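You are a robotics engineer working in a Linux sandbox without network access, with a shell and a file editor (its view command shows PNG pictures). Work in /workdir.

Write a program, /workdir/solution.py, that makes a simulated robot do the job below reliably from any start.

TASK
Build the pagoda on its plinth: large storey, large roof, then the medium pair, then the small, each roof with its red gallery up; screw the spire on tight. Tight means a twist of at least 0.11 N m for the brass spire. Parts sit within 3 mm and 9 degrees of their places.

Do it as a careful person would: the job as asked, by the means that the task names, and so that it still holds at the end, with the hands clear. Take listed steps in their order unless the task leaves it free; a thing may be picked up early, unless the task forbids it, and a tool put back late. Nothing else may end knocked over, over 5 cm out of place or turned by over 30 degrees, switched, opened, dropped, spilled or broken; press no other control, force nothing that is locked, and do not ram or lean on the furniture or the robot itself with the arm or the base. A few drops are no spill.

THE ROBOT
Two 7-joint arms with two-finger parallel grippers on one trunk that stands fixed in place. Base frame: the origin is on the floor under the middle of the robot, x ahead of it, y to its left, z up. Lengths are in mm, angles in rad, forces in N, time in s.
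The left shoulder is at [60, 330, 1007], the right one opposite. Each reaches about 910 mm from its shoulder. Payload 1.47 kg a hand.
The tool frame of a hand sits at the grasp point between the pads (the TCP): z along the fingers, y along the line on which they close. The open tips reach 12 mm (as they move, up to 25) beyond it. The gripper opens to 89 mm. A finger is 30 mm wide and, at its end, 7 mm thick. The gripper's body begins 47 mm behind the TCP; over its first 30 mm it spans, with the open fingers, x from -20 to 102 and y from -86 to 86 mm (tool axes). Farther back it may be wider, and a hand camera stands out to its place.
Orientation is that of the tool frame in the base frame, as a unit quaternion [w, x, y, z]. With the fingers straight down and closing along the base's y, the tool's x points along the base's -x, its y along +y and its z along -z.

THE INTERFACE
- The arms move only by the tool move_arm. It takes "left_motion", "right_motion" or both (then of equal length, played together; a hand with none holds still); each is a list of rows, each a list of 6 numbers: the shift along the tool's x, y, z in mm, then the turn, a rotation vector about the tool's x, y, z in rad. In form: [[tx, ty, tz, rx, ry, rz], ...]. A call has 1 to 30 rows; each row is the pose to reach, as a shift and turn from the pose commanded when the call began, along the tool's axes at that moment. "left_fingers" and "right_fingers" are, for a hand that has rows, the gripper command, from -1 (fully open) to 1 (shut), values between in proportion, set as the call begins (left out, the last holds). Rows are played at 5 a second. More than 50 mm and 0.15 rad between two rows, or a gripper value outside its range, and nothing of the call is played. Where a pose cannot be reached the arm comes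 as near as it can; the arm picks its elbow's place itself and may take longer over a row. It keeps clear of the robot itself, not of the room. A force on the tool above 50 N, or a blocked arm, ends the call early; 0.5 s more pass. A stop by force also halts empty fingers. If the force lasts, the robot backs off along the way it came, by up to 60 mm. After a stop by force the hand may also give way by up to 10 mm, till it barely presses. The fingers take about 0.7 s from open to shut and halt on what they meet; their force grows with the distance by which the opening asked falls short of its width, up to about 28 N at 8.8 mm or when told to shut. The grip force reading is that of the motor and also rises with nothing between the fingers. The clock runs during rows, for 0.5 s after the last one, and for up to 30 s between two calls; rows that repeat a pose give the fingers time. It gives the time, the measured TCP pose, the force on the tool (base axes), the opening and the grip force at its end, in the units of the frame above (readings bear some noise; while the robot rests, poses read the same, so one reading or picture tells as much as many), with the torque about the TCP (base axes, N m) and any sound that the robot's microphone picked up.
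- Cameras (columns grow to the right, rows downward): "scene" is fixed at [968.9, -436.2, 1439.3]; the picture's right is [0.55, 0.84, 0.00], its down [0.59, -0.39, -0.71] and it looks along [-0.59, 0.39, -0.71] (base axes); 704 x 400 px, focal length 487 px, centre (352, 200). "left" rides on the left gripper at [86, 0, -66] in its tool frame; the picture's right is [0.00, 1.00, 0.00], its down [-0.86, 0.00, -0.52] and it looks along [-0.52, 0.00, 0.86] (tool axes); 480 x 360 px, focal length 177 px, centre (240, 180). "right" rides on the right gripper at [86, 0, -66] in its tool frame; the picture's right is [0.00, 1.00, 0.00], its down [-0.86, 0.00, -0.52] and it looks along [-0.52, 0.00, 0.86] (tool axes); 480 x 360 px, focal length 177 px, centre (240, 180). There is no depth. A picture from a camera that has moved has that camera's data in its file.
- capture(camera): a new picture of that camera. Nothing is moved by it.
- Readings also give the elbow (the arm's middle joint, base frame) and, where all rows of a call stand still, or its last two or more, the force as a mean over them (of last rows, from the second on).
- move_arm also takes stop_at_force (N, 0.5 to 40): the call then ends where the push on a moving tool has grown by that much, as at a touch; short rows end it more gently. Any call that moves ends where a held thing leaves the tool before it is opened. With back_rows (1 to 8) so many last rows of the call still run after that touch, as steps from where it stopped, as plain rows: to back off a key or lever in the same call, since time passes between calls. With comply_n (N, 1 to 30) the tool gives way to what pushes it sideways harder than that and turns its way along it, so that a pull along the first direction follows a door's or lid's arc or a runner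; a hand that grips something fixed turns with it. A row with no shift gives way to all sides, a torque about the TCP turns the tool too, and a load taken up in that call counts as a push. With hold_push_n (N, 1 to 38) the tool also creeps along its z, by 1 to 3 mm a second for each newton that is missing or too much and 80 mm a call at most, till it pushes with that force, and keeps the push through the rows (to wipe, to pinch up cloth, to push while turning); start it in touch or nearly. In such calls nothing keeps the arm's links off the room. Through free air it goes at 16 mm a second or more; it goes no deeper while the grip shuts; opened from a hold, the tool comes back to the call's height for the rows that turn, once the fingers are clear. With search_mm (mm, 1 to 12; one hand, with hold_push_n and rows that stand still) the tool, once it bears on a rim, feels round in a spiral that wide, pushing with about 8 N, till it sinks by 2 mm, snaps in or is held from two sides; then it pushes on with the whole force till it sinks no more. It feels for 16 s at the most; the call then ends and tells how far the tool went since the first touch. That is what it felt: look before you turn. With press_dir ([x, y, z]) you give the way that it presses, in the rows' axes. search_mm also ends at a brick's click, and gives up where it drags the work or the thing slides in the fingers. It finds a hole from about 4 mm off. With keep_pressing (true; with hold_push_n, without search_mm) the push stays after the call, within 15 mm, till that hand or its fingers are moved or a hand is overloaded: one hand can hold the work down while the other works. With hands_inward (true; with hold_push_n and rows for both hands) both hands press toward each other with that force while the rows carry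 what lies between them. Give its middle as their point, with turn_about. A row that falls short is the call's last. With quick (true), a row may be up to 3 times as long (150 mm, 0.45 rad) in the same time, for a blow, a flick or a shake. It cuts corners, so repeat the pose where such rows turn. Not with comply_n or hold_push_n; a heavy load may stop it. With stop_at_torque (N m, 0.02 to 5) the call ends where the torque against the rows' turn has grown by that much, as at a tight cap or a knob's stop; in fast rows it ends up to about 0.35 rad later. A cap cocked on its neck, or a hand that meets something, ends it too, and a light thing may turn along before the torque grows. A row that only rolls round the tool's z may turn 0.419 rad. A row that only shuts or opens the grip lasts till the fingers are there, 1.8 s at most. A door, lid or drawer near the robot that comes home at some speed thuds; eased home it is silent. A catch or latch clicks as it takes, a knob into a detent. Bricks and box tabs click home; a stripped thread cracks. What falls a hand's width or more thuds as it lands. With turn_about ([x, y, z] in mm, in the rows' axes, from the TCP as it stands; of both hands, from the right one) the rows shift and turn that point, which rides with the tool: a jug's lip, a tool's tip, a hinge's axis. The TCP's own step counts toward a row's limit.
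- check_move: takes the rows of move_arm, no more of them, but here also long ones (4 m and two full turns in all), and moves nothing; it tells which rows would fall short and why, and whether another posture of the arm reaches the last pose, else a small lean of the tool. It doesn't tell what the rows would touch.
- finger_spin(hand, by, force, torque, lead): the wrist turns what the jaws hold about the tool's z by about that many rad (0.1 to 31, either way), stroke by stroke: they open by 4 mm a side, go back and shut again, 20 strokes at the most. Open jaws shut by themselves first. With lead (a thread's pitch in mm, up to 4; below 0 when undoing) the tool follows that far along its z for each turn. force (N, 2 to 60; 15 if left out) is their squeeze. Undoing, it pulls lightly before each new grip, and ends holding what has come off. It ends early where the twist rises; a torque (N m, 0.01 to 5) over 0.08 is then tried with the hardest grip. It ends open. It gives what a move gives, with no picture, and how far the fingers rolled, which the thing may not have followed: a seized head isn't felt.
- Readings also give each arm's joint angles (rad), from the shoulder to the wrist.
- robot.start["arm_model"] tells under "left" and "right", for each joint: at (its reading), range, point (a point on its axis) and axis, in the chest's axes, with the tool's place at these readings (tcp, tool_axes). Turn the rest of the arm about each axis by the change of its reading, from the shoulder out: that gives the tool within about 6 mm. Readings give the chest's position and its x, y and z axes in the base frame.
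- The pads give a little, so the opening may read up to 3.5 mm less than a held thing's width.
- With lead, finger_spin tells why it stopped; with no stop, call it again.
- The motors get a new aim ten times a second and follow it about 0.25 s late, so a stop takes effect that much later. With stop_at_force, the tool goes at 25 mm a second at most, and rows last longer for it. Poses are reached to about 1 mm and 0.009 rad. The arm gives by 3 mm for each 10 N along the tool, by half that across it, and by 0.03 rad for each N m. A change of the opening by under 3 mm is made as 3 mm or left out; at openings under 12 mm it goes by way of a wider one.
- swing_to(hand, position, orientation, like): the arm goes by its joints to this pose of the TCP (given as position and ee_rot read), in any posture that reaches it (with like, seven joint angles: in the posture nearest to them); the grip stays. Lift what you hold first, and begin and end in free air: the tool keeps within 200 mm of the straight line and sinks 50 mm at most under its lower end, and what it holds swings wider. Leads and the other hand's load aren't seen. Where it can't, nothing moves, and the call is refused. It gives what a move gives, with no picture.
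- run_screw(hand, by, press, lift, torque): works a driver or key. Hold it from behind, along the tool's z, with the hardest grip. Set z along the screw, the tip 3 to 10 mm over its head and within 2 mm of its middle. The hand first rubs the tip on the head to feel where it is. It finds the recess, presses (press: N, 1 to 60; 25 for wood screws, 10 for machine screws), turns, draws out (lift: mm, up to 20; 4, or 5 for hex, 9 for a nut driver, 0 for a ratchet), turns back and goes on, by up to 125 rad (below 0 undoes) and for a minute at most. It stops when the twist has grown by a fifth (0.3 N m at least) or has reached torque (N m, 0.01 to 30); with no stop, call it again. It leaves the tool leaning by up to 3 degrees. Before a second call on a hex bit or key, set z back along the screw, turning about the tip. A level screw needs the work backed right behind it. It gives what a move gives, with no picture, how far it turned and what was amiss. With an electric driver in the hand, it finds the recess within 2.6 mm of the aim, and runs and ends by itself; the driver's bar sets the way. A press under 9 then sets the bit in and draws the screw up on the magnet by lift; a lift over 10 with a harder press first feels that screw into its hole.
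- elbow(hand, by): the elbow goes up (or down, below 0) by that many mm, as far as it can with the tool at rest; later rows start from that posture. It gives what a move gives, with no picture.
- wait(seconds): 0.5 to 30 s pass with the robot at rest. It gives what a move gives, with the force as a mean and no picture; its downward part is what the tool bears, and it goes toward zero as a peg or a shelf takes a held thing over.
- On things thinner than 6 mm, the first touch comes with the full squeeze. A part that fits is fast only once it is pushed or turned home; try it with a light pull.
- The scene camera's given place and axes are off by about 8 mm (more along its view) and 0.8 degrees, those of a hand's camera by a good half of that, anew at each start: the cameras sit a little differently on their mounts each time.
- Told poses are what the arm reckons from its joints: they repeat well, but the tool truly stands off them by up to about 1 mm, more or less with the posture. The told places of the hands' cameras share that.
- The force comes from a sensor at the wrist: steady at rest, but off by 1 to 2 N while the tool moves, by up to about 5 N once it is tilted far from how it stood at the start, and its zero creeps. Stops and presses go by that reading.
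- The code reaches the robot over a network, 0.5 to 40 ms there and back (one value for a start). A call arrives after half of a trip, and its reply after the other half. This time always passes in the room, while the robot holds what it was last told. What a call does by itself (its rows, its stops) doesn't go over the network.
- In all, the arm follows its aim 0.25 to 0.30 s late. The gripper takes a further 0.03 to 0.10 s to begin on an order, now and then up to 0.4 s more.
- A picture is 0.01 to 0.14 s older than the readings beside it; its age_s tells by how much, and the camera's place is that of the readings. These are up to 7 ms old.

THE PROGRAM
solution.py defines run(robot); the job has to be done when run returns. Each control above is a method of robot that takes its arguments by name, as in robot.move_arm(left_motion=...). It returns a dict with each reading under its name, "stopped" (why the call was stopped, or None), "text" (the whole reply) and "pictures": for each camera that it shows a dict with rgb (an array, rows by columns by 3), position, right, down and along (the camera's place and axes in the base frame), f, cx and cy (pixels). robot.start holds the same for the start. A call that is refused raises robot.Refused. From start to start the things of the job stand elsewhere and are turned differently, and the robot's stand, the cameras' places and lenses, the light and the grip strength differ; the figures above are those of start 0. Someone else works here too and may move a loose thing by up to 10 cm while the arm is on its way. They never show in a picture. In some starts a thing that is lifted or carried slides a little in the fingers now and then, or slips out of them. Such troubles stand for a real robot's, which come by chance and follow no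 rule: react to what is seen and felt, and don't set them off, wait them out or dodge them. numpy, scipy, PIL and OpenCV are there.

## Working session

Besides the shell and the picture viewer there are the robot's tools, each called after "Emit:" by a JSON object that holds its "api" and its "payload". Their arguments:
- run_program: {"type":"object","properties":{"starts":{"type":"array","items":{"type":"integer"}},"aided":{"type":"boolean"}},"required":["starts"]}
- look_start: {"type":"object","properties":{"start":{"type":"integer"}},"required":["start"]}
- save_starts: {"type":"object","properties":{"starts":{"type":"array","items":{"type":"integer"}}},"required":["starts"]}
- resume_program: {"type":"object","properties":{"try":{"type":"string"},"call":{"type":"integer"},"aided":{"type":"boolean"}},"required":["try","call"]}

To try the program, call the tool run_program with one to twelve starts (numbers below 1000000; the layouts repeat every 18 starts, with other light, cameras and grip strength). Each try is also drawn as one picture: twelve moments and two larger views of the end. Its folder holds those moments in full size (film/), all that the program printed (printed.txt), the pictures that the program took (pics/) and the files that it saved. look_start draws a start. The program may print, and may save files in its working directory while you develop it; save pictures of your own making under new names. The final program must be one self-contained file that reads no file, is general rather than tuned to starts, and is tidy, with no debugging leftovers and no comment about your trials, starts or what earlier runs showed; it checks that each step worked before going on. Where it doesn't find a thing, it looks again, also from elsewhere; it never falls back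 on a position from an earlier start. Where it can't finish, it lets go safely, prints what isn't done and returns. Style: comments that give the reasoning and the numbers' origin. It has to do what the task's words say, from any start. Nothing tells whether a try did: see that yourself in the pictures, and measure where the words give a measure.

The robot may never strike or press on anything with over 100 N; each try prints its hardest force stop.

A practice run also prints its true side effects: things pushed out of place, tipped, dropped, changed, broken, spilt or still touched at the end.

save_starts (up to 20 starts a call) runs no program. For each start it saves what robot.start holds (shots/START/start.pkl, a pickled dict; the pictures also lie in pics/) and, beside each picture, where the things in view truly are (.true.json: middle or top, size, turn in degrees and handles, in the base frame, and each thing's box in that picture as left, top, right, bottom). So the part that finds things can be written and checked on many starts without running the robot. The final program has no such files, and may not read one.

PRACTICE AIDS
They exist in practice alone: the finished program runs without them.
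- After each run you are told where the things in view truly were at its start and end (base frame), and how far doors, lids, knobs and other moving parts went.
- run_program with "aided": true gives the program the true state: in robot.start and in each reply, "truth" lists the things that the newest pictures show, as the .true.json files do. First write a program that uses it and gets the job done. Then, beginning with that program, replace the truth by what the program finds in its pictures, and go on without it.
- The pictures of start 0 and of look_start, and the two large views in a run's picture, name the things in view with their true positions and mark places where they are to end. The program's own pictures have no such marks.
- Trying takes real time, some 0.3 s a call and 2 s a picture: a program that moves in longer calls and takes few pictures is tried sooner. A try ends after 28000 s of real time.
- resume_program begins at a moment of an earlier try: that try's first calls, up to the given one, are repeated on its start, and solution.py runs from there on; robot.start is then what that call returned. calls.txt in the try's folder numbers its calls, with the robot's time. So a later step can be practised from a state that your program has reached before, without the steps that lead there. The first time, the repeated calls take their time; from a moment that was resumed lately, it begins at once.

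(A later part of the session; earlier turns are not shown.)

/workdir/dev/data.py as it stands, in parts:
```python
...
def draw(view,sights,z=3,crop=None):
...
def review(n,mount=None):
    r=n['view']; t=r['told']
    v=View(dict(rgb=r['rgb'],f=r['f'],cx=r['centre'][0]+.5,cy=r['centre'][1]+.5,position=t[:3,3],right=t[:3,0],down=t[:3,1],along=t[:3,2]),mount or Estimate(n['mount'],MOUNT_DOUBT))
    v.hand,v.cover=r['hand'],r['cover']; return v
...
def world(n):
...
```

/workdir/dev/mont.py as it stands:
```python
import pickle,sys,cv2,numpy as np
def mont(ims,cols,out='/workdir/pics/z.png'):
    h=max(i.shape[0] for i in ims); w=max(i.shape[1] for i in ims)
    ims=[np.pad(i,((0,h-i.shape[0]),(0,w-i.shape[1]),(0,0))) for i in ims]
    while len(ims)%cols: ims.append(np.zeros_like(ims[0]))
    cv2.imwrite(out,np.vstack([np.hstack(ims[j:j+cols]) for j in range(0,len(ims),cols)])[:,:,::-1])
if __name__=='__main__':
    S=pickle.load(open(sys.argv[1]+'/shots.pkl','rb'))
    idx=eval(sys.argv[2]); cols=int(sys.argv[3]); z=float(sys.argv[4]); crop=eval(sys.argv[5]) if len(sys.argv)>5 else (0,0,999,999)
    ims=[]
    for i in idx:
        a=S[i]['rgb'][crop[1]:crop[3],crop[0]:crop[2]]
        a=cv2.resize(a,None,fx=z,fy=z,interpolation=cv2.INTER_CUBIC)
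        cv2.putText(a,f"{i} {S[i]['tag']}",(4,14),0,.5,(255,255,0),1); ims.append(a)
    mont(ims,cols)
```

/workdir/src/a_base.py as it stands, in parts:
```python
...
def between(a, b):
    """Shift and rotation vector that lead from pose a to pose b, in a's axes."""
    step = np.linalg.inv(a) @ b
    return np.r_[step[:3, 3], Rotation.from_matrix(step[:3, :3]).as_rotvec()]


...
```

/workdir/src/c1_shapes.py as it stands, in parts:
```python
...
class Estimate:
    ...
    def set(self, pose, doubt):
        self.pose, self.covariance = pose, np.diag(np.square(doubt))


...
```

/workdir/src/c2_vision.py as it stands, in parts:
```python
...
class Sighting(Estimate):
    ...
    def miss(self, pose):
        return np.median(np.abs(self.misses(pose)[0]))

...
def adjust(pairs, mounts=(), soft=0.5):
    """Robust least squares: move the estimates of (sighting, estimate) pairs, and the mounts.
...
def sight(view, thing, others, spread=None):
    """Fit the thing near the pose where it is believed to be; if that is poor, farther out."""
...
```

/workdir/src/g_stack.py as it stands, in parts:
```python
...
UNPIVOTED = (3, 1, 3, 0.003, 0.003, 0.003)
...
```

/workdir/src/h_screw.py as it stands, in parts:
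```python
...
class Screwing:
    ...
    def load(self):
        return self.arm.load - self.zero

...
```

View /workdir/pics/z.png

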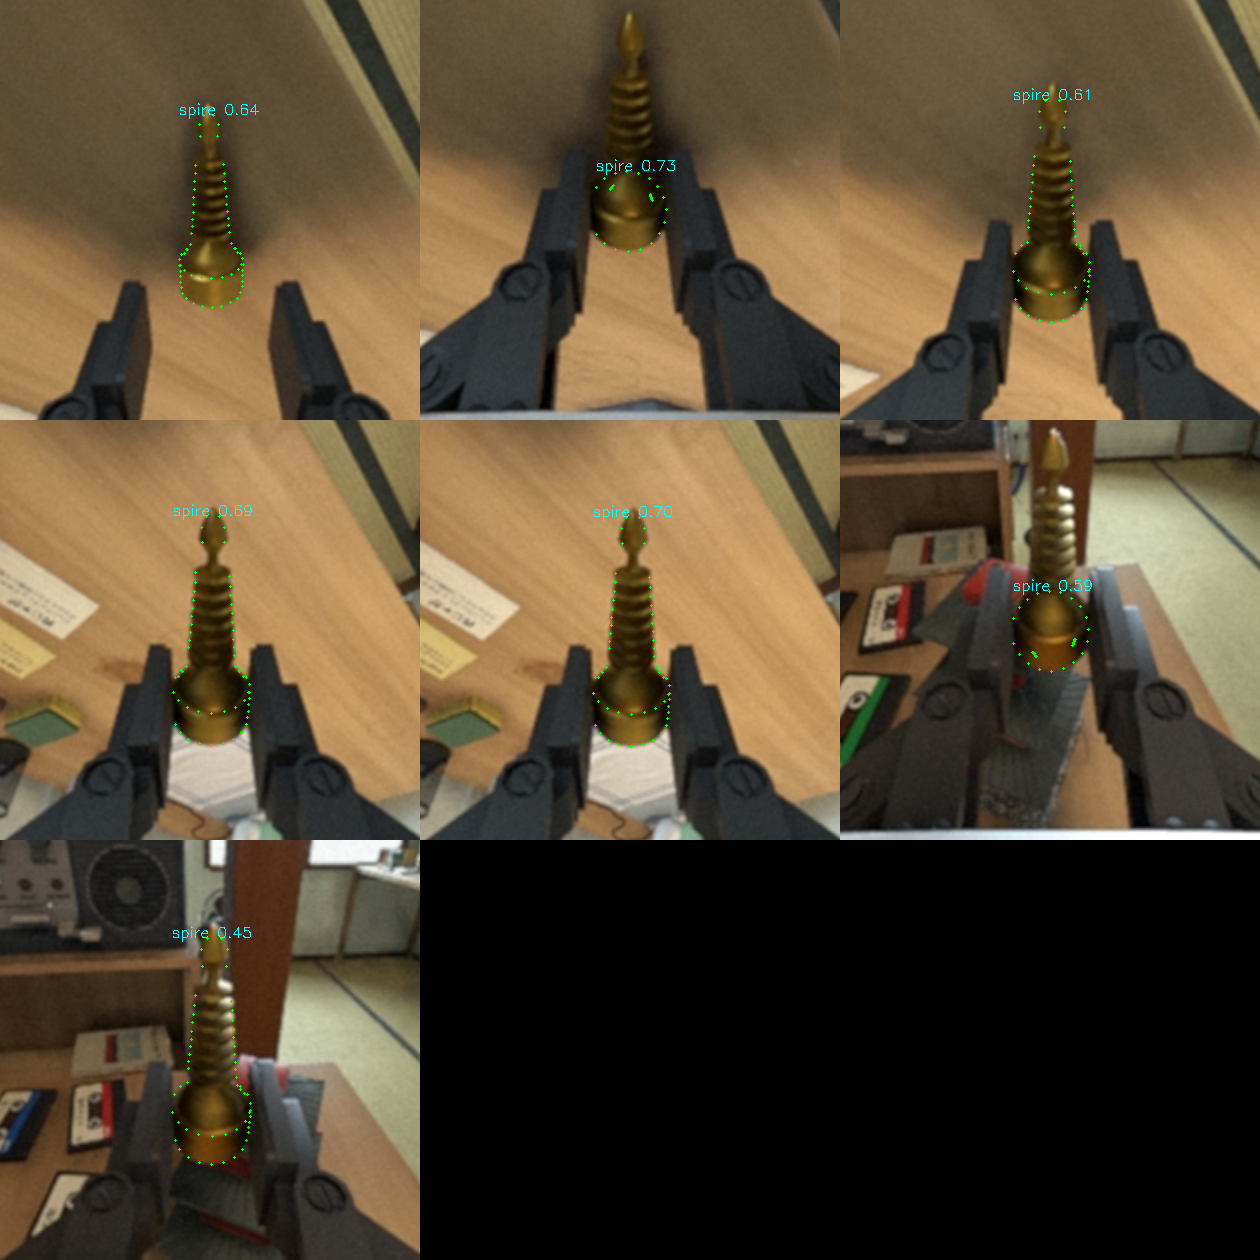

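```bash
cd /workdir; ls -la runs/*/notes.pkl | awk '{print $5,$9}'; cat > dev/t6.py <<'E'
import sys; sys.path.insert(0,'/workdir/dev')
from data import *
ims=[]
for f in sorted(glob.glob(sys.argv[1]+'/notes.pkl')):
  for grp in pickle.load(open(f,'rb')):
    for n in grp:
      if n['name']=='spire' and n['held']:
        v=review(n); t,o=world(n); t.set(n['prior'],UNPIVOTED); g=sight(v,t,o); adjust([(g,t)])
        print(f[5:15],n['call'],round(g.quality,2),between(n['prior'],t.pose)[:3],round(g.miss(t.pose),2),np.sqrt(np.diag(t.covariance))[:3]); g.pose=t.pose
        ims.append(draw(v,[g],5,640)[:,200:440])
mont(ims[-10:],5)
E
OMP_NUM_THREADS=1 python3 dev/t6.py "runs/01[5-7]*"
```

```text
23687841 runs/014_start0/notes.pkl
22312122 runs/014_start3/notes.pkl
23164831 runs/015_start1/notes.pkl
25784539 runs/015_start2/notes.pkl
7661686 runs/015_start3/notes.pkl
28888815 runs/016_start4/notes.pkl
14051137 runs/017_start9/notes.pkl
015_start1 179 0.73 [-0.16 -0.2   0.83] 0.27 [0.25 0.08 0.23]
015_start2 185 0.69 [-0.77  0.19  0.96] 0.32 [0.28 0.07 0.25]
017_start9 189 0.57 [ 0.75  0.6  -0.39] 0.43 [0.4  0.1  0.34]
017_start9 191 0.61 [ 0.47  0.34 -0.36] 0.43 [0.33 0.08 0.3 ]
017_start9 193 0.69 [ 0.38  0.36 -0.61] 0.25 [0.26 0.08 0.25]
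017_start9 195 0.7 [ 0.78  0.32 -0.7 ] 0.24 [0.27 0.08 0.26]
017_start9 197 0.43 [ 3.94  0.42 -5.98] 0.6 [0.5  0.1  0.43]
017_start9 201 0.41 [ 0.03  0.04 -0.24] 0.49 [0.27 0.09 0.27]
```

View /workdir/pics/z.png

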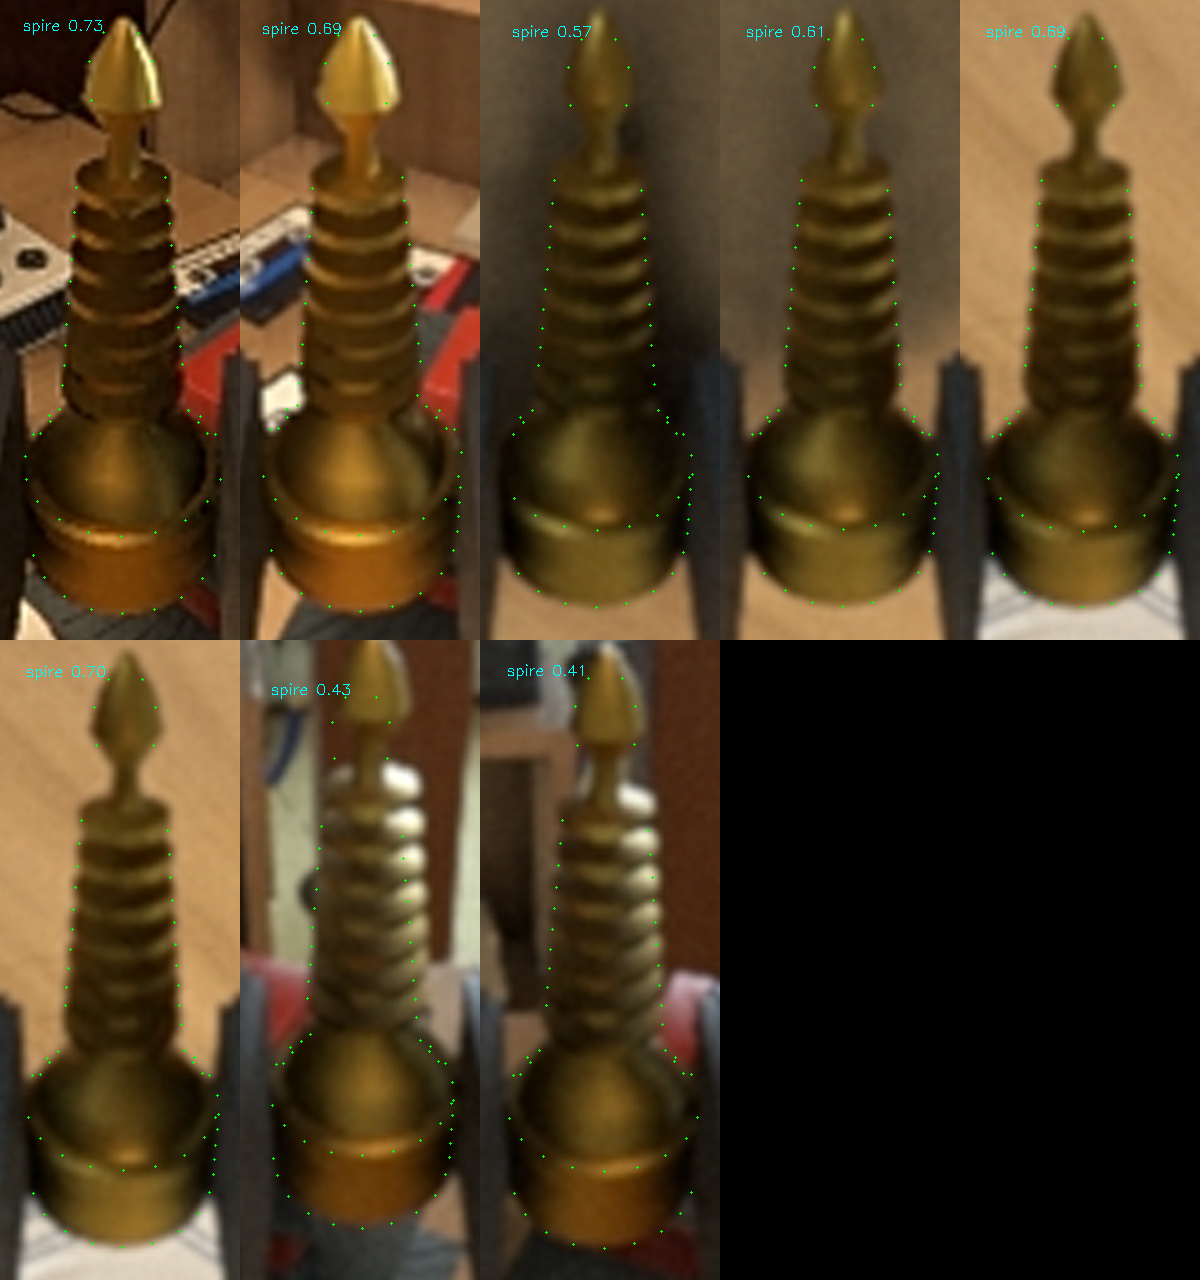

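```bash
cd /workdir && ls && wc -l src/* && cat build.sh && cat src/a_base.py src/b_arm.py
```

```text
__pycache__
build.sh
dev
pics
runs
shots
solution.py
src
start0
survey.py
   73 src/a_base.py
  165 src/b_arm.py
  209 src/c1_shapes.py
  349 src/c2_vision.py
  137 src/d_plan.py
   67 src/e_grasps.py
  198 src/f_bench.py
  192 src/g_stack.py
  129 src/h_screw.py
   60 src/i_job.py
   63 src/z_dbg.py
 1642 total
#!/bin/sh
# ./build.sh -> debug build; ./build.sh final -> tidy build
cd /workdir
if [ "$1" = final ]; then cat src/[a-y]*.py | grep -v '#DBG' > solution.py; else cat src/*.py > solution.py; fi
python3 -m py_compile solution.py; wc -l solution.py
"""Build the pagoda on its plinth and screw the spire on."""
import contextlib
import itertools
import math

import cv2
import numpy as np
from scipy.linalg import block_diag
from scipy.optimize import linear_sum_assignment
from scipy.spatial.transform import Rotation

TABLE_Z = 760.0
POST_TOP = 185.0
X, Y, Z = np.eye(3)
DEG = math.pi / 180
RANDOM = np.random.default_rng(0)


def frame(position=(0, 0, 0), rotvec=(0, 0, 0)):
    """A pose as a 4 x 4 matrix."""
    pose = np.eye(4)
    pose[:3, :3] = cv2.Rodrigues(np.asarray(rotvec, float))[0]
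    pose[:3, 3] = position
    return pose


def turn(rotvec):
    return frame(rotvec=rotvec)


def shifted(pose, by):
    """The pose, moved along the base axes."""
    return frame(by) @ pose


def apply(pose, points):
    return np.asarray(points, float) @ pose[:3, :3].T + pose[:3, 3]


def between(a, b):
    """Shift and rotation vector that lead from pose a to pose b, in a's axes."""
    step = np.linalg.inv(a) @ b
    return np.r_[step[:3, 3], Rotation.from_matrix(step[:3, :3]).as_rotvec()]


def norm(v):
    return np.linalg.norm(v, axis=-1)


def tool(heading, tilt):
    """Fingers down, then tilted to point along the heading; the camera trails."""
    return turn(heading * Z) @ turn((math.pi - tilt) * Y)


def tip_reach(opening):
    """How far the finger tips reach beyond the TCP: they swing on 55 mm links."""
    return math.sqrt(55 ** 2 - (opening / 2 - 8.7) ** 2) - 29.9


class Trouble(Exception):
    """A step did not work out."""


class NoWay(Trouble):
    """The planner has found no route."""


class Lost(Trouble):
    """A thing is not where it should be."""

    def __init__(self, thing):
        super().__init__(f"the {thing.name} is not where it should be")


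FULL_OPENING = 88.7


class Arm:
    """One arm: its readings, its kinematics and its moves."""

    def __init__(self, robot, side, readings):
        self.robot, self.side, self.readings = robot, side, readings
        model = robot.start["arm_model"][side]
        self.zero, self.limits, self.points, self.axes = (
            np.array(model[key], float) for key in ("at", "range", "point", "axis"))
        self.axes /= norm(self.axes)[:, None]
        self.tcp = frame(model["tcp"], Rotation.from_matrix(
            np.transpose(model["tool_axes"])).as_rotvec())
        self.chest = frame(robot.start["chest position"])
        self.shoulder = apply(self.chest, self.points[0])
        self.way_out = []  # poses that lead from the work back into free air

    def read(self, name):
        return np.array(self.readings[f"{self.side}_{name}"], float)

    @property
    def pose(self):
        rotation = Rotation.from_quat(np.roll(self.read("ee_rot"), -1))
        return frame(self.read("position"), rotation.as_rotvec())

    @property
    def joints(self):
        return self.read("joint angles")

    @property
    def opening(self):
        return float(self.read("width"))

    @property
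    def load(self):
        """The force along the tool's axes, and the twist against a roll about its z."""
        axes = self.pose[:3, :3]
        return np.r_[self.read("contact_force") @ axes, -self.read("torque") @ axes[:, 2]]

    def call(self, control, **arguments):
        """Use one of the robot's controls; returns why it stopped early, or None."""
        try:
            reply = getattr(self.robot, control)(**arguments)
        except self.robot.Refused as refusal:
            raise Trouble(f"the robot refused a move ({refusal})") from refusal
        self.readings.update(reply)
        return reply["stopped"]

    def forward(self, joints):
        """Tool poses, joint places and joint axes for many postures at once."""
        pose = np.tile(self.chest, (len(joints), 1, 1))
        places, axes = [], []
        for point, axis, angle in zip(self.points, self.axes, (joints - self.zero).T):
            places.append(pose[:, :3, :3] @ point + pose[:, :3, 3])
            axes.append(pose[:, :3, :3] @ axis)
            step = np.tile(np.eye(4), (len(joints), 1, 1))
            step[:, :3, :3] = Rotation.from_rotvec(angle[:, None] * axis).as_matrix()
            step[:, :3, 3] = point - step[:, :3, :3] @ point
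            pose = pose @ step
        return pose @ self.tcp, np.stack(places, 1), np.stack(axes, 1)

    def step_toward(self, joints, goals):
        """The least joint motion toward the goals, which is how the arm plays rows."""
        pose, places, axes = self.forward(joints)
        twist = goals[:, :3, :3] @ pose[:, :3, :3].transpose(0, 2, 1)
        error = np.c_[(goals - pose)[:, :3, 3] / 1000,
                      Rotation.from_matrix(twist).as_rotvec()]
        lever = (pose[:, None, :3, 3] - places) / 1000
        columns = np.concatenate([np.cross(axes, lever), axes], 2)
        gram = columns.transpose(0, 2, 1) @ columns + 1e-4 * np.eye(6)
        change = (columns @ np.linalg.solve(gram, error[..., None]))[..., 0]
        change /= np.maximum(1, np.abs(change).max(1, keepdims=True) / 0.5)
        return joints + change, norm(error)

    def postures(self, goals):
        """For each goal one elbow-up posture, from a random lean of the upper arm."""
        count = len(goals)
        sign = self.axes[0, 2]
        away = goals[:, :3, 3] - 200 * goals[:, :3, 2] - self.shoulder
        bearing = np.arctan2(away[:, 1], away[:, 0])
        joints = np.tile([0, 0, 0, 1.7, 0, 1.0, 0], (count, 1))
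        joints[:, 1] = RANDOM.uniform(-1.0, 1.0, count)
        joints[:, 2] = RANDOM.uniform(-1.8, 1.8, count)
        joints[:, 0] = sign * bearing - joints[:, 2]
        pose, _, axes = self.forward(joints)
        joints[:, 6] = np.arctan2(
            (np.cross(pose[:, :3, 1], goals[:, :3, 1]) * axes[:, 6]).sum(1),
            (pose[:, :3, 1] * goals[:, :3, 1]).sum(1))
        for _ in range(14):
            joints, _ = self.step_toward(joints, goals)
        return (joints + math.pi) % (2 * math.pi) - math.pi

    def move(self, *goals, step=35.0, rest=0, opening=None, **options):
        """Go straight from goal to goal, step mm a row; returns why it stopped early."""
        poses, last = [], self.pose
        for goal in goals:
            way = between(last, goal)
            rows = max(1, math.ceil(max(norm(way[:3]) / step, norm(way[3:]) / 0.12)))
            poses += [last @ frame(way[:3] * k / rows, way[3:] * k / rows)
                      for k in range(1, rows + 1)]
            last = goal
        poses += [last] * rest
        if opening is not None:
            options[self.side + "_fingers"] = float(np.clip(1 - 2 * opening / FULL_OPENING, -1, 1))
        for first in range(0, len(poses), 24):
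            options[self.side + "_motion"] = [
                between(self.pose, pose).tolist() for pose in poses[first:first + 24]]
            stopped = self.call("move_arm", **options)
            if stopped:
                return stopped
        return None

    def go(self, *goals, **options):
        """A move that nothing should stop."""
        stopped = self.move(*goals, **options)
        if stopped:
            raise Trouble(f"a move was {stopped}")
        short = between(self.pose, goals[-1])
        if norm(short[:3]) > 6 or norm(short[3:]) > 0.06:  # six times the arm's usual error
            raise Trouble("a pose is out of reach")

    def withdraw(self):
        if self.way_out:
            self.move(*self.way_out, step=15, rest=1)
        self.way_out = []

    def roll(self, angle, step, shift=(0, 0, 0), **options):
        """Turn about the tool's z, step rad a row, shifting along the tool's axes on the way."""
        count = max(1, math.ceil(abs(angle) / step))
        rows = np.linspace(0, [*shift, 0, 0, angle], count + 1)[1:].tolist()
        return self.call("move_arm", **{self.side + "_motion": rows}, **options)

    def set_fingers(self, opening):
        self.move(self.pose, opening=opening, rest=1)

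    def swing(self, joints):
        pose = self.forward(joints[None])[0][0]
        quaternion = np.roll(Rotation.from_matrix(pose[:3, :3]).as_quat(), 1)
        return self.call("swing_to", hand=self.side, position=pose[:3, 3].tolist(),
                         orientation=quaternion.tolist(), like=joints.tolist())

    def spheres(self, joints, opening):
        """Centres and radii of balls that cover fingers, hand and arm, in this order."""
        pose, places, axes = self.forward(joints)
        pad, tip = opening / 2, tip_reach(opening)
        hand = [(x, side * (pad + 4), tip - back, 5 + back / 8)
                for x in (-10, 0, 10) for side in (-1, 1) for back in (5, 20)]
        for side in (-1, 1):
            hand += [(0, side * (pad + 12), tip - 42, 17),
                     (0, side * (50 + pad / 2), -35 - pad * 0.7, 15), (0, side * 24, -76, 35)]
        hand += [(-44, 0, -99, 27), (93, 0, -78, 19)]
        hand += [(0, 0, z, 50) for z in (-120, -165, -210, -255)]
        hand = np.array(hand, float)
        centres = hand[:, :3] @ pose[:, :3, :3].transpose(0, 2, 1) + pose[:, None, :3, 3]
        elbow, wrist = places[:, 3], places[:, 5]
        back = axes[:, 4] * np.sign(((elbow - wrist) * axes[:, 4]).sum(1, keepdims=True))
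        outward = axes[:, 5] * np.sign(self.shoulder[1])
        links = [(0, 0, 48), (0, 62, 44), (50, 62, 44), (100, 50, 44), (150, 20, 48),
                 (200, 0, 50), (250, 0, 52), (300, 0, 55)]
        arm = [wrist + along * back + aside * outward for along, aside, _ in links] + [elbow]
        radii = np.r_[hand[:, 3], [radius for *_, radius in links], 85]
        return np.concatenate([centres, np.stack(arm, 1)], 1), radii
```

```bash
cd /workdir && cat src/c1_shapes.py src/c2_vision.py
```

```text
# ---- The things. Sizes in mm, measured in close pictures and between the fingers.

RED, TILE, STONE, BRASS, WINDOW, WOOD = range(6)
HOLE = 10.3  # the post is 10 square
BEVEL = 0.4  # rounded edges make a block look this much narrower


def spaced(length, pitch, least=1):
    """Shares from 0 to 1 that divide a length evenly, ends left out."""
    count = max(least, round(length / pitch))
    return (np.arange(count)[:, None] + 0.5) / count


class Shape:
    """What a thing looks like: painted spots, points on its edges, and solids that hide."""

    def __init__(self):
        self.solids = []  # planes of convex bodies: normal, offset
        self.spots = np.zeros((0, 7))  # place, normal times area, paint
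        self.edges = np.zeros((0, 13))  # place, tangent, both faces' normals, outline only

    def edge(self, a, b, normal, other, outline=False):
        length = norm(b - a)
        rest = np.r_[(b - a) / length, normal, other, outline]
        places = a + spaced(length, 3) * (b - a)
        self.edges = np.r_[self.edges, np.c_[places, np.tile(rest, (len(places), 1))]]

    def face(self, corners, normal, paint, pitch):
        a, b, c, d = corners
        for up in spaced(norm(c + d - a - b) / 2, pitch):
            left, right = a + up * (d - a), b + up * (c - b)
            places = left + spaced(norm(right - left), pitch) * (right - left)
            rest = np.r_[normal * pitch * norm(right - left) / len(places), paint]
            self.spots = np.r_[self.spots, np.c_[places, np.tile(rest, (len(places), 1))]]

    def outline(self, corners, normal, paint=None):
        """A figure drawn on a face, and the paint inside it."""
        for a, b in zip(corners, np.roll(corners, -1, 0)):
            self.edge(a, b, normal, normal)
        places = self.spots[:, :3]
        inside = ((places > corners.min(0) - 0.1) & (places < corners.max(0) + 0.1)).all(1)
        if paint is not None:
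            self.spots[inside, 6] = paint

    def block(self, low, high, paint, sides=4, rims=(0, 1)):
        """An upright frustum between two (width, height); with many sides it is round."""
        rings = polygon(*low, sides), polygon(*high, sides)
        normals = np.cross(np.roll(rings[0], -1, 0) - rings[0], rings[1] - rings[0])
        normals /= norm(normals)[:, None]
        self.solids.append(np.r_[np.c_[normals, (normals * rings[0]).sum(1)],
                                 [[0, 0, -1, -low[1]], [0, 0, 1, high[1]]]])
        pitch = 3 + low[0] / 20
        for k, normal in enumerate(normals):
            (a, b), (d, c) = (ring[[k, (k + 1) % sides]] for ring in rings)
            self.edge(a, d, normal, normals[k - 1], sides > 4)
            if 0 in rims:
                self.edge(a, b, normal, -Z)
            if 1 in rims:
                self.edge(d, c, normal, Z)
            if paint != WOOD:
                self.face((a, b, c, d), normal, paint, pitch)
                self.face((a, b, a * Z, a * Z), -Z, paint, pitch)
                self.face((d, c, d * Z, d * Z), Z, paint, pitch)

    def add(self, other, height):
        """Put another shape on top, and forget what is then buried."""
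        self.solids += [np.c_[planes[:, :3], planes[:, 3] + height * planes[:, 2]]
                        for planes in other.solids]
        self.spots = np.r_[self.spots, other.spots + height * np.eye(7)[2]]
        self.edges = np.r_[self.edges, other.edges + height * np.eye(13)[2]]
        outside = self.spots[:, :3] + 0.5 * self.spots[:, 3:6] / norm(self.spots[:, 3:6])[:, None]
        self.spots = self.spots[~hidden(outside, outside, self.solids)]
        self.edges = self.edges[~hidden(self.edges[:, :3], self.edges[:, :3], self.solids)]
        return self


def polygon(width, height, sides):
    angles = (np.arange(sides) - 0.5) * 2 * math.pi / sides
    radius = width / 2 / math.cos(math.pi / sides)
    return np.c_[radius * np.cos(angles), radius * np.sin(angles), np.full(sides, height)]


def box(low, high):
    return np.c_[np.r_[np.eye(3), -np.eye(3)], np.r_[high, np.negative(low)]]


def hidden(points, eye, solids, grow=-0.2):
    """Which points have a solid between them and the eye?"""
    result = np.zeros(len(points), bool)
    for planes in solids:
        height = points @ planes[:, :3].T - planes[:, 3] - grow
        slope = (eye - points) @ planes[:, :3].T + 1e-9
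        crossing = -height / slope
        enter = np.where(slope < 0, crossing, 0).max(1, initial=0)
        result |= enter < np.where(slope > 0, crossing, 1).min(1, initial=1)
    return result


def storey_shape(width, height, windows, window, pane):
    """A red block; on each side windows at these places, with frame and pane of these sizes."""
    shape = Shape()
    shape.block((width - BEVEL, BEVEL), (width - BEVEL, height), RED)
    shape.outline(polygon(HOLE, height, 4), Z)
    shape.outline(polygon(HOLE, 0, 4), -Z)
    for side in (turn(k * 90 * DEG * Z) for k in range(4)):
        for middle, size in itertools.product(windows, (window, pane)):
            corners = polygon(1, 0, 4)[:, [2, 0, 1]] * (0, *size) 
            corners += ((width - BEVEL) / 2, middle, height / 2)
            shape.outline(apply(side, corners), side[:3, 0], WINDOW)
    return shape


def roof_shape(width, gallery):
    shape = Shape()
    shape.block((width, 0), (width, 3), TILE)
    shape.block((width, 3), (gallery - 2, 12.2), TILE, rims=())
    shape.block((gallery - BEVEL, 12.2), (gallery - BEVEL / 2, 23), RED)
    shape.outline(polygon(HOLE, 23, 4), Z)
    shape.outline(polygon(HOLE, 0, 4), -Z)
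    return Shape().add(shape, 0)


def plinth_shape():
    shape = Shape()
    shape.block((87.6, 0), (87.6, 12), STONE)
    shape.block((69.3, 12), (69.3, 22), STONE)
    shape.block((10, 22), (10, 162), WOOD, rims=())
    shape.block((10, 162), (6.6, 172), WOOD, rims=(1,))
    shape.block((6, 172), (6, 183), BRASS, 16, rims=())
    shape.block((6, 183), (3.5, POST_TOP), BRASS, 16, rims=(1,))
    return Shape().add(shape, 0)


def spire_shape():
    shape = Shape()
    shape.block((25.2, 0), (25.2, 14), BRASS, 20)
    shape.outline(polygon(6.6, 0, 12), -Z)
    for low, high in (((23, 14), (15, 21)), ((15, 21), (5, 24)), ((14.5, 26), (9, 55)),
                      ((4, 61), (7.5, 65)), ((7.5, 65), (2, 71))):
        shape.block(low, high, BRASS, 12, rims=())
    return Shape().add(shape, 0)


class Estimate:
    """A pose and its uncertainty: shift and turn along the axes that it is given in."""

    def __init__(self, pose, doubt):
        self.set(pose, doubt)

    def set(self, pose, doubt):
        self.pose, self.covariance = pose, np.diag(np.square(doubt))


class Thing(Estimate):
    """A part. Its pose is in the base frame or, while it is held, in the holder's tool frame."""

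    def __init__(self, name, shape, width, height, grip, paint, rests):
        super().__init__(None, np.ones(6))
        self.name, self.shape, self.paint = name, shape, paint
        self.width, self.height, self.grip = width, height, grip
        self.holder = None
        self.on_post = False
        self.tumbled = False  # it may have fallen, and lie in any way
        # The ways it can lie on the table: tipped about its y, its bulk over the origin.
        self.rests = []
        bulk = np.average(shape.spots[:, :3], 0, norm(shape.spots[:, 3:6]))
        for tipped in (turn(angle * DEG * Y) @ frame(-bulk) for angle in rests):
            lowest = apply(tipped, shape.edges[:, :3])[:, 2].min()
            self.rests.append(shifted(tipped, (TABLE_Z - lowest) * Z))

    def levelled(self, pose):
        """The pose, put exactly into the nearest of the ways in which the thing rests."""
        rest = min(self.rests, key=lambda one: abs(one[2, 2] - pose[2, 2]))
        twist = pose[:3, :3] @ rest[:3, :3].T
        level = turn(math.atan2(twist[1, 0], twist[0, 0]) * Z) @ rest
        level[:2, 3] = pose[:2, 3]
        return level

    @property
    def middle(self):
        return apply(self.pose, self.height / 2 * Z)

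    @property
    def bounds(self):
        return (self.pose @ frame(self.height / 2 * Z),
                np.array([self.width, self.width, self.height]) / 2)


def make_things():
    """The plinth, the six parts in their order, and the spire."""
    def storey(size, width, height, *windows):
        return Thing(size + " storey", storey_shape(width, height, *windows),
                     width, height, width, RED, (0, 90))

    def roof(size, width, gallery):
        leaning = 180 - math.atan2(21, (width - gallery) / 2) / DEG
        return Thing(size + " roof", roof_shape(width, gallery),
                     width, 23, gallery, RED, (0, 180, leaning))

    return [Thing("plinth", plinth_shape(), 88, 22, 0, STONE, (0,)),
            storey("large", 52, 32, (-15.6, 0, 15.6), (10.5, 21.3), (6.8, 12)),
            roof("large", 92, 48),
            storey("medium", 44, 28, (-9.9, 9.9), (15.5, 18.8), (8.7, 10.5)),
            roof("medium", 80, 40),
            storey("small", 36, 25, (0,), (28.7, 16.4), (14.3, 9.4)),
            roof("small", 68, 28),
            Thing("spire", spire_shape(), 26, 70, 25.3, BRASS, (99, 0))]


# ---- Seeing

FLAT = np.array([1, 1, 0, 0, 0, 1])  # the ways in which a thing on the table can move


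def ramp(values, zero, one):
    return np.clip((values - zero) / (one - zero), 0, 1)


def blur(image, pixels):
    return cv2.GaussianBlur(image, (0, 0), pixels)


def lookup(image, pixels, interpolation=cv2.INTER_LINEAR):
    """The image's values at a 2D array of pixel places; 0 outside it."""
    return cv2.remap(image, pixels.astype(np.float32), None, interpolation)


def nudged(pose, twists):
    """Copies of a pose, each shifted and then turned about its own origin."""
    poses = np.tile(pose, (len(twists), 1, 1))
    poses[:, :3, :3] = Rotation.from_rotvec(twists[:, 3:]).as_matrix() @ pose[:3, :3]
    poses[:, :3, 3] += twists[:, :3]
    return poses


class View:
    """A picture, prepared for matching shapes. mount corrects the camera's told place."""

    def __init__(self, picture, mount, arm=None):
        self.rgb = picture["rgb"].astype(np.float32)
        self.mount, self.f = mount, picture["f"]
        self.centre = np.array([picture["cx"], picture["cy"]]) - 0.5
        self.told = frame(picture["position"], Rotation.from_matrix(np.transpose(
            [picture["right"], picture["down"], picture["along"]])).as_rotvec())
        self.hand, self.cover = np.eye(4), []
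        if arm:
            pad, tip = arm.opening / 2, tip_reach(arm.opening)
            finger = [box((-15, pad, tip - 40), (15, pad + 8, tip)),
                      box((-17, pad + 2, -60), (17, pad + 16, tip - 17)),
                      box((-20, pad + 4, -90), (20, 90, tip - 33))]
            self.hand = arm.pose
            self.cover = [box((-36, -70, -150), (36, 70, -45)), *finger,
                          *(planes * (1, -1, 1, 1) for planes in finger)]
        # Ratios of the channels don't change with the light's strength. Redness: red paint
        # 0.55, table -0.1, brass -0.6. Warmth: grey 0.2, floor 0.45, table 0.7, brass 1.3.
        red, green, blue = np.log(blur(self.rgb, 0.7) + 8).transpose(2, 0, 1)
        redness, warmth = red - 2 * green + blue, red - blue
        painted = ramp(redness, 0.03, 0.3) * ramp(warmth, 0.15, 0.35)
        grey = ramp(warmth, 0.6, 0.35) * (1 - painted)
        self.wood = (ramp(warmth, 0.3, 0.5) * ramp(warmth, 1.1, 0.9)
                     * ramp(redness, -0.24, -0.17) * (1 - painted) * ramp(green, 3.7, 4.0))
        brass = ramp(warmth - redness, 0.95, 1.35) * ramp(redness, -0.15, -0.3)
        glint = ramp(green, 5.0, 5.3) * cv2.morphologyEx(brass, cv2.MORPH_CLOSE, np.ones((7, 7)))
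        self.paints = {RED: painted, TILE: grey * ramp(green, 5.3, 4.9), WINDOW: 1 - painted,
                       STONE: grey * ramp(blur(green, 2), 3.3, 3.8) * ramp(blur(green, 2), 5.45, 5.25),
                       BRASS: np.maximum(brass, glint)}
        # Edge directions as doubled angles: the same for both polarities, 0 in speckle.
        smooth = blur(self.rgb, 0.6)
        dx, dy = (cv2.Sobel(smooth, -1, *order, scale=1 / 8) for order in ((1, 0), (0, 1)))
        floor = (2 + 0.06 * smooth.mean(2)) ** 2
        self.slopes = np.dstack([(dx * dx - dy * dy).sum(2), 2 * (dx * dy).sum(2)])
        self.slopes /= (0.5 * (dx * dx + dy * dy).sum(2) + 0.5 * cv2.dilate((dx * dx + dy * dy).sum(2), None) + floor)[..., None]

    @property
    def pose(self):
        return self.told @ self.mount.pose

    def seen_from(self, thing):
        """The camera's pose in the frame that the thing's pose is given in."""
        return np.linalg.inv(self.hand) @ self.pose if thing.holder else self.pose

    def pixels(self, points):
        """Where points, given in the camera's axes, show."""
        return self.centre + self.f * points[..., :2] / np.maximum(points[..., 2:], 1)

    def values(self, image, points):
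        """An image's values at a 2D array of points in the base frame."""
        return lookup(image, self.pixels(apply(np.linalg.inv(self.pose), points)))


class Sighting(Estimate):
    """A thing's shape, fitted to one picture."""

    def __init__(self, view, thing, pose, doubt, others=()):
        super().__init__(pose, doubt)
        self.view, self.thing, self.eye = view, thing, view.seen_from(thing)
        self.screens = [(view.hand, view.cover)] + [
            (view.hand @ other.pose if other.holder else other.pose, other.shape.solids)
            for other in others if other is not thing and other.pose is not None]
        self.quality = 0.0
        self.select()

    def select(self):
        """Keep the spots and edge points that can show at the present pose."""
        view, shape = self.view, self.thing.shape
        to_camera = np.linalg.inv(self.eye) @ self.pose
        eye = np.linalg.inv(to_camera)[:3, 3]

        def unhidden(rows):
            points = apply(to_camera, rows[:, :3])
            keep = (np.abs(view.pixels(points) - view.centre) < view.centre - 4).all(1)
            keep &= ~hidden(rows[:, :3], eye, shape.solids)
            for pose, solids in self.screens:
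                local = np.linalg.inv(pose) @ view.pose
                keep &= ~hidden(apply(local, points), local[:3, 3], solids, 0.5)
            return rows[keep]

        edges, spots = shape.edges, shape.spots
        one, two = (((eye - edges[:, :3]) * edges[:, k:k + 3]).sum(1) > 0 for k in (6, 9))
        edges = edges[np.where(edges[:, 12], one ^ two, one | two)]
        self.edges = unhidden(edges)
        self.showing = len(self.edges) / max(1, len(edges))
        rays = eye - spots[:, :3]
        spots = np.c_[spots, (rays * spots[:, 3:6]).sum(1) / norm(rays) ** 3]
        spots = spots[spots[:, 7] > 0]
        self.spots = unhidden(spots[RANDOM.permutation(len(spots))[:250]])
        return len(self.edges) > 15 and len(self.spots) > 15

    def project(self, poses, edges):
        """Pixels of edge points, and the edges' directions there, for many poses."""
        to_camera = np.linalg.inv(self.eye) @ poses
        axes = to_camera[:, :3, :3].transpose(0, 2, 1)
        points = edges[:, :3] @ axes + to_camera[:, None, :3, 3]
        pixels = self.view.pixels(points)
        along = self.view.pixels(points + 0.1 * edges[:, 3:6] @ axes) - pixels
        return pixels, along / (norm(along)[..., None] + 1e-9)

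    def paint_match(self, poses):
        """The share of the thing's picture that has the right paint, less the rest."""
        to_camera = np.linalg.inv(self.eye) @ poses
        pixels = self.view.pixels(self.spots[:, :3] @ to_camera[:, :3, :3].transpose(0, 2, 1)
                                  + to_camera[:, None, :3, 3])
        total = weights = 0
        for paint in np.unique(self.spots[:, 6]):
            mine = self.spots[:, 6] == paint
            areas = self.spots[mine, 7] / math.sqrt(self.spots[mine, 7].sum())
            total = total + lookup(self.view.paints[int(paint)], pixels[:, mine]) @ areas
            weights += areas.sum()
        return total / weights

    def match(self, poses):
        pixels, along = self.project(poses, self.edges[::1 + len(self.edges) // 250])
        slopes = lookup(self.view.slopes, pixels)
        u, v = along[..., 0], along[..., 1]
        agree = slopes[..., 0] * (v * v - u * u) - slopes[..., 1] * 2 * u * v
        return agree.mean(1) + 1.5 * self.paint_match(poses)

    def search(self, spread, rounds=6, count=150):
        """Random search that narrows down on the best tenth of each round."""
        covariance = np.diag(np.square(spread))
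        for _ in range(rounds):
            if not self.select():
                return -1
            twists = RANDOM.multivariate_normal(np.zeros(6), covariance, count)
            twists[0] = 0
            poses = nudged(self.pose, twists)
            scores = self.match(poses)
            best = np.argsort(-scores)[:count // 10]
            self.pose, away = poses[best[0]], twists[best] - twists[best[0]]
            covariance = 0.1 * covariance + 0.6 * away.T @ away / len(away)
        return scores.max()

    def trace(self, reach):
        """Across each edge point, find the nearest clear step in colour, to a part of a pixel."""
        (pixels,), (along,) = self.project(self.pose[None], self.edges)
        across = along[:, ::-1] * (1, -1)
        offsets = np.arange(-reach - 1, reach + 1.1, 0.25)
        line = pixels[:, None] + offsets[:, None] * across[:, None]
        colours = sum(lookup(self.view.rgb, line + k * along[:, None], cv2.INTER_CUBIC)
                      for k in (-1, 0, 1)) / 3
        steps = norm(colours[:, 6:] - colours[:, :-6])
        steps /= 5 + 0.1 * colours.mean((1, 2))[:, None]  # 1 is about the grain
        before, at, after, offsets = steps[:, :-2], steps[:, 1:-1], steps[:, 2:], offsets[4:-4]
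        peaks = np.where((at > before) & (at >= after) & (at > 1), np.sqrt(at), 0)
        best = np.arange(len(at)), (peaks * np.exp(-(offsets / reach) ** 2)).argmax(1)
        bend = np.minimum(before[best] - 2 * at[best] + after[best], -1e-6)
        offset = offsets[best[1]] + 0.125 * (before[best] - after[best]) / bend
        found = peaks[best] > 0
        self.points, self.across = self.edges[found, :3], across[found]
        self.pixels = (pixels + offset[:, None] * across)[found]
        self.weights = ramp(at[best][found], 0.5, 3)
        return np.mean(found * np.exp(-(np.minimum(np.abs(offset), 9) / 0.7) ** 2))

    def misses(self, pose):
        """How far the traced edges lie off, and how that changes with the pose and the mount."""
        view = self.view
        eye = view.seen_from(self.thing)
        arms = self.points @ pose[:3, :3].T
        points = (arms + pose[:3, 3] - eye[:3, 3]) @ eye[:3, :3]
        misses = ((view.pixels(points) - self.pixels) * self.across).sum(1)
        depth = np.maximum(points[:, 2:], 1)
        pull = view.f / depth * np.c_[self.across, -(self.across * points[:, :2] / depth).sum(1)]
        on_thing = pull @ eye[:3, :3].T
        return (misses, np.c_[on_thing, np.cross(arms, on_thing)],
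                -np.c_[pull, np.cross(points, pull)])

    def lies_at(self, pose):
        """One picture tells a place to 4 mm across the line of sight, to 14 along it."""
        ray, off = (pose - self.eye)[:3, 3], (self.pose - pose)[:3, 3]
        return norm(np.cross(ray, off)) < 4 * norm(ray) and norm(off) < 14

    def miss(self, pose):
        return np.median(np.abs(self.misses(pose)[0]))

    def refine(self):
        """Settle the pose on the traced edges and judge the fit, from 0 to 1."""
        covariance = self.covariance
        for reach in (2.5, 1.5):
            if not self.select():
                return self
            self.trace(reach)
            adjust([(self, self)], soft=reach / 3)
            self.covariance = covariance
        self.support, self.colour = self.trace(1.5), self.paint_match(self.pose[None])[0]
        self.quality = self.support * self.colour
        return self


def adjust(pairs, mounts=(), soft=0.5):
    """Robust least squares: move the estimates of (sighting, estimate) pairs, and the mounts.

    Neighbouring edge points err alike, so a sighting counts as 30 points good to 0.3 pixels.
    """
    estimates = list(dict.fromkeys([estimate for _, estimate in pairs] + list(mounts)))
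    slots = {estimate: slice(6 * k, 6 * k + 6) for k, estimate in enumerate(estimates)}
    prior = np.linalg.inv(block_diag(*(estimate.covariance for estimate in estimates)))
    moved = np.zeros(len(prior))
    for width in soft * np.array([8, 4, 2, 1, 1, 1] if len(pairs) > 1 else [2, 1, 1]):
        normal, slope = prior.copy(), prior @ moved
        for sighting, estimate in pairs:
            misses, by_pose, by_mount = sighting.misses(estimate.pose)
            rows = np.zeros((len(misses), len(prior)))
            rows[:, slots[estimate]] = by_pose
            if sighting.view.mount in slots:
                rows[:, slots[sighting.view.mount]] = by_mount
            weights = sighting.weights / (1 + (misses / width) ** 2)
            weights *= 30 / max(30, len(misses)) / 0.3 ** 2
            normal += rows.T * weights @ rows
            slope += rows.T * weights @ misses
        step = -np.linalg.solve(normal, slope)
        moved += step
        for estimate, slot in slots.items():
            estimate.pose = nudged(estimate.pose, step[None, slot])[0]
    covariance = np.linalg.inv(normal)
    for estimate, slot in slots.items():
        estimate.covariance = covariance[slot, slot]


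def sight(view, thing, others, spread=None):
    """Fit the thing near the pose where it is believed to be; if that is poor, farther out."""
    doubt = np.sqrt(np.diag(thing.covariance))
    spread = doubt if spread is None else np.array(spread)
    sightings = []
    for scale in (0.5, 1, 1, 2, 2):
        sighting = Sighting(view, thing, thing.pose, np.maximum(doubt, spread), others)
        sighting.search(scale * spread)
        sightings.append(sighting.refine())
        if len(sightings) > 1 and max(one.quality for one in sightings) > 0.6:
            break
    return max(sightings, key=lambda one: one.quality)


def table_grid(region, height):
    """Points 3 mm apart between the region's two corners, at a height over the table."""
    x, y = np.meshgrid(*(np.arange(low, high, 3.0) for low, high in np.transpose(region)))
    return np.dstack([x, y, np.full_like(x, TABLE_Z + height)])


def align(view, others):
    """Shift a camera's mount till it shows the red faces where the other views do."""
    grid = table_grid([(150, -500), (850, 550)], 25)
    own, *rest = (blur(one.values(one.paints[RED], grid), 2) for one in (view, *others))
    overlap = cv2.matchTemplate(sum(rest), own[20:-20, 20:-20], cv2.TM_CCORR)
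    shift = 3.0 * (np.array(cv2.minMaxLoc(overlap)[3]) - 20)
    view.mount.pose = shifted(view.mount.pose, np.r_[shift, 0] @ view.told[:3, :3])


def find_corner(views):
    """The table's front right corner: where the views begin to agree on wood at its height."""
    def begin(profile):
        level = np.percentile(profile, 90)
        if level < 0.2:
            raise Trouble("the table is not to be seen")
        return np.cumsum(np.where(profile > 0.4 * level, 1, -0.5)).argmin()

    grid = table_grid([(150, -600), (750, 250)], 0)
    wood = sum(view.values(view.wood + view.paints[RED], grid) for view in views)
    seen = sum(view.values(np.ones_like(view.wood), grid) for view in views)
    wood = (wood / np.maximum(seen, 2)) ** 2
    front = begin(wood[len(wood) // 2:].mean(0))
    return grid[begin(wood[:, front + 3:front + 18].mean(1)), front, :2]


def blobs(view, paint, height, region):
    """Middles of the patches of a paint that lie within a region of the table."""
    grid = table_grid(region, height)
    plan = view.values(view.paints[paint], grid)
    size = {RED: 3, BRASS: 3}.get(paint, 8)
    patch = blur(plan, size) - 0.7 * blur(plan, 2 * size)
    peaks = (patch == cv2.dilate(patch, np.ones((2 * size + 5,) * 2))) & (patch > 0.08)
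    return grid[peaks][np.argsort(-patch[peaks])][:14] * (1, 1, 0)


def candidates(view, thing, region, screens):
    """Fit the thing to every patch that it may be."""
    found = []
    for rest in thing.rests[:None if thing.tumbled else 1]:
        paint = TILE if thing.paint == RED and rest[2, 2] < -0.5 else thing.paint
        square = thing.paint != BRASS and abs(rest[2, 2]) > 0.99
        height = max(22, thing.height - 10) if paint == RED else 12
        for place in blobs(view, paint, height, region):
            best, score = None, 0.9
            for yaw in np.arange(0, 90 if square else 360, 45) * DEG:
                sighting = Sighting(view, thing, frame(place, yaw * Z) @ rest,
                                    (5, 5, 1, 0.01, 0.01, 0.2), screens)
                value = sighting.search(FLAT * (7, 7, 0, 0, 0, 0.25), 2, 100)
                if value > score:
                    best, score = sighting, value
            if best:
                best.search(FLAT * (3, 3, 0, 0, 0, 0.12), 3, 100)
                found.append(best.refine())
    return [sighting for sighting in found if sighting.showing > 0.6 and sighting.quality > 0.2]


def find_things(views, things, region, screens=()):
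    """Look for the things all over the region; gives each one that is found its best sighting.

    Fits at the same place add up over the views, and each place goes to one thing only.
    """
    places, votes, best = [], {}, {}
    for view, (row, thing) in itertools.product(views, enumerate(things)):
        for sighting in candidates(view, thing, region, screens):
            middle = apply(sighting.pose, thing.height / 2 * Z)[:2]
            if not places or norm(places - middle).min() > 35:
                places.append(middle)
            key = row, norm(places - middle).argmin()
            seen = votes.setdefault(key, {})
            seen[view] = max(seen.get(view, 0), sighting.quality)
            best[key] = max(best.get(key, sighting), sighting,
                            key=lambda one: one.quality + 0.3 * bool(one.view.cover))
    table = np.zeros((len(things), len(places)))
    for key, seen in votes.items():
        table[key] = sum(quality ** 2 for quality in seen.values())
    find_things.table = table  #DBG
    return {things[key[0]]: best[key] for key in zip(*linear_sum_assignment(-table))
            if table[key] > 0.3 ** 2 * (len(views) + 0.5)}
```

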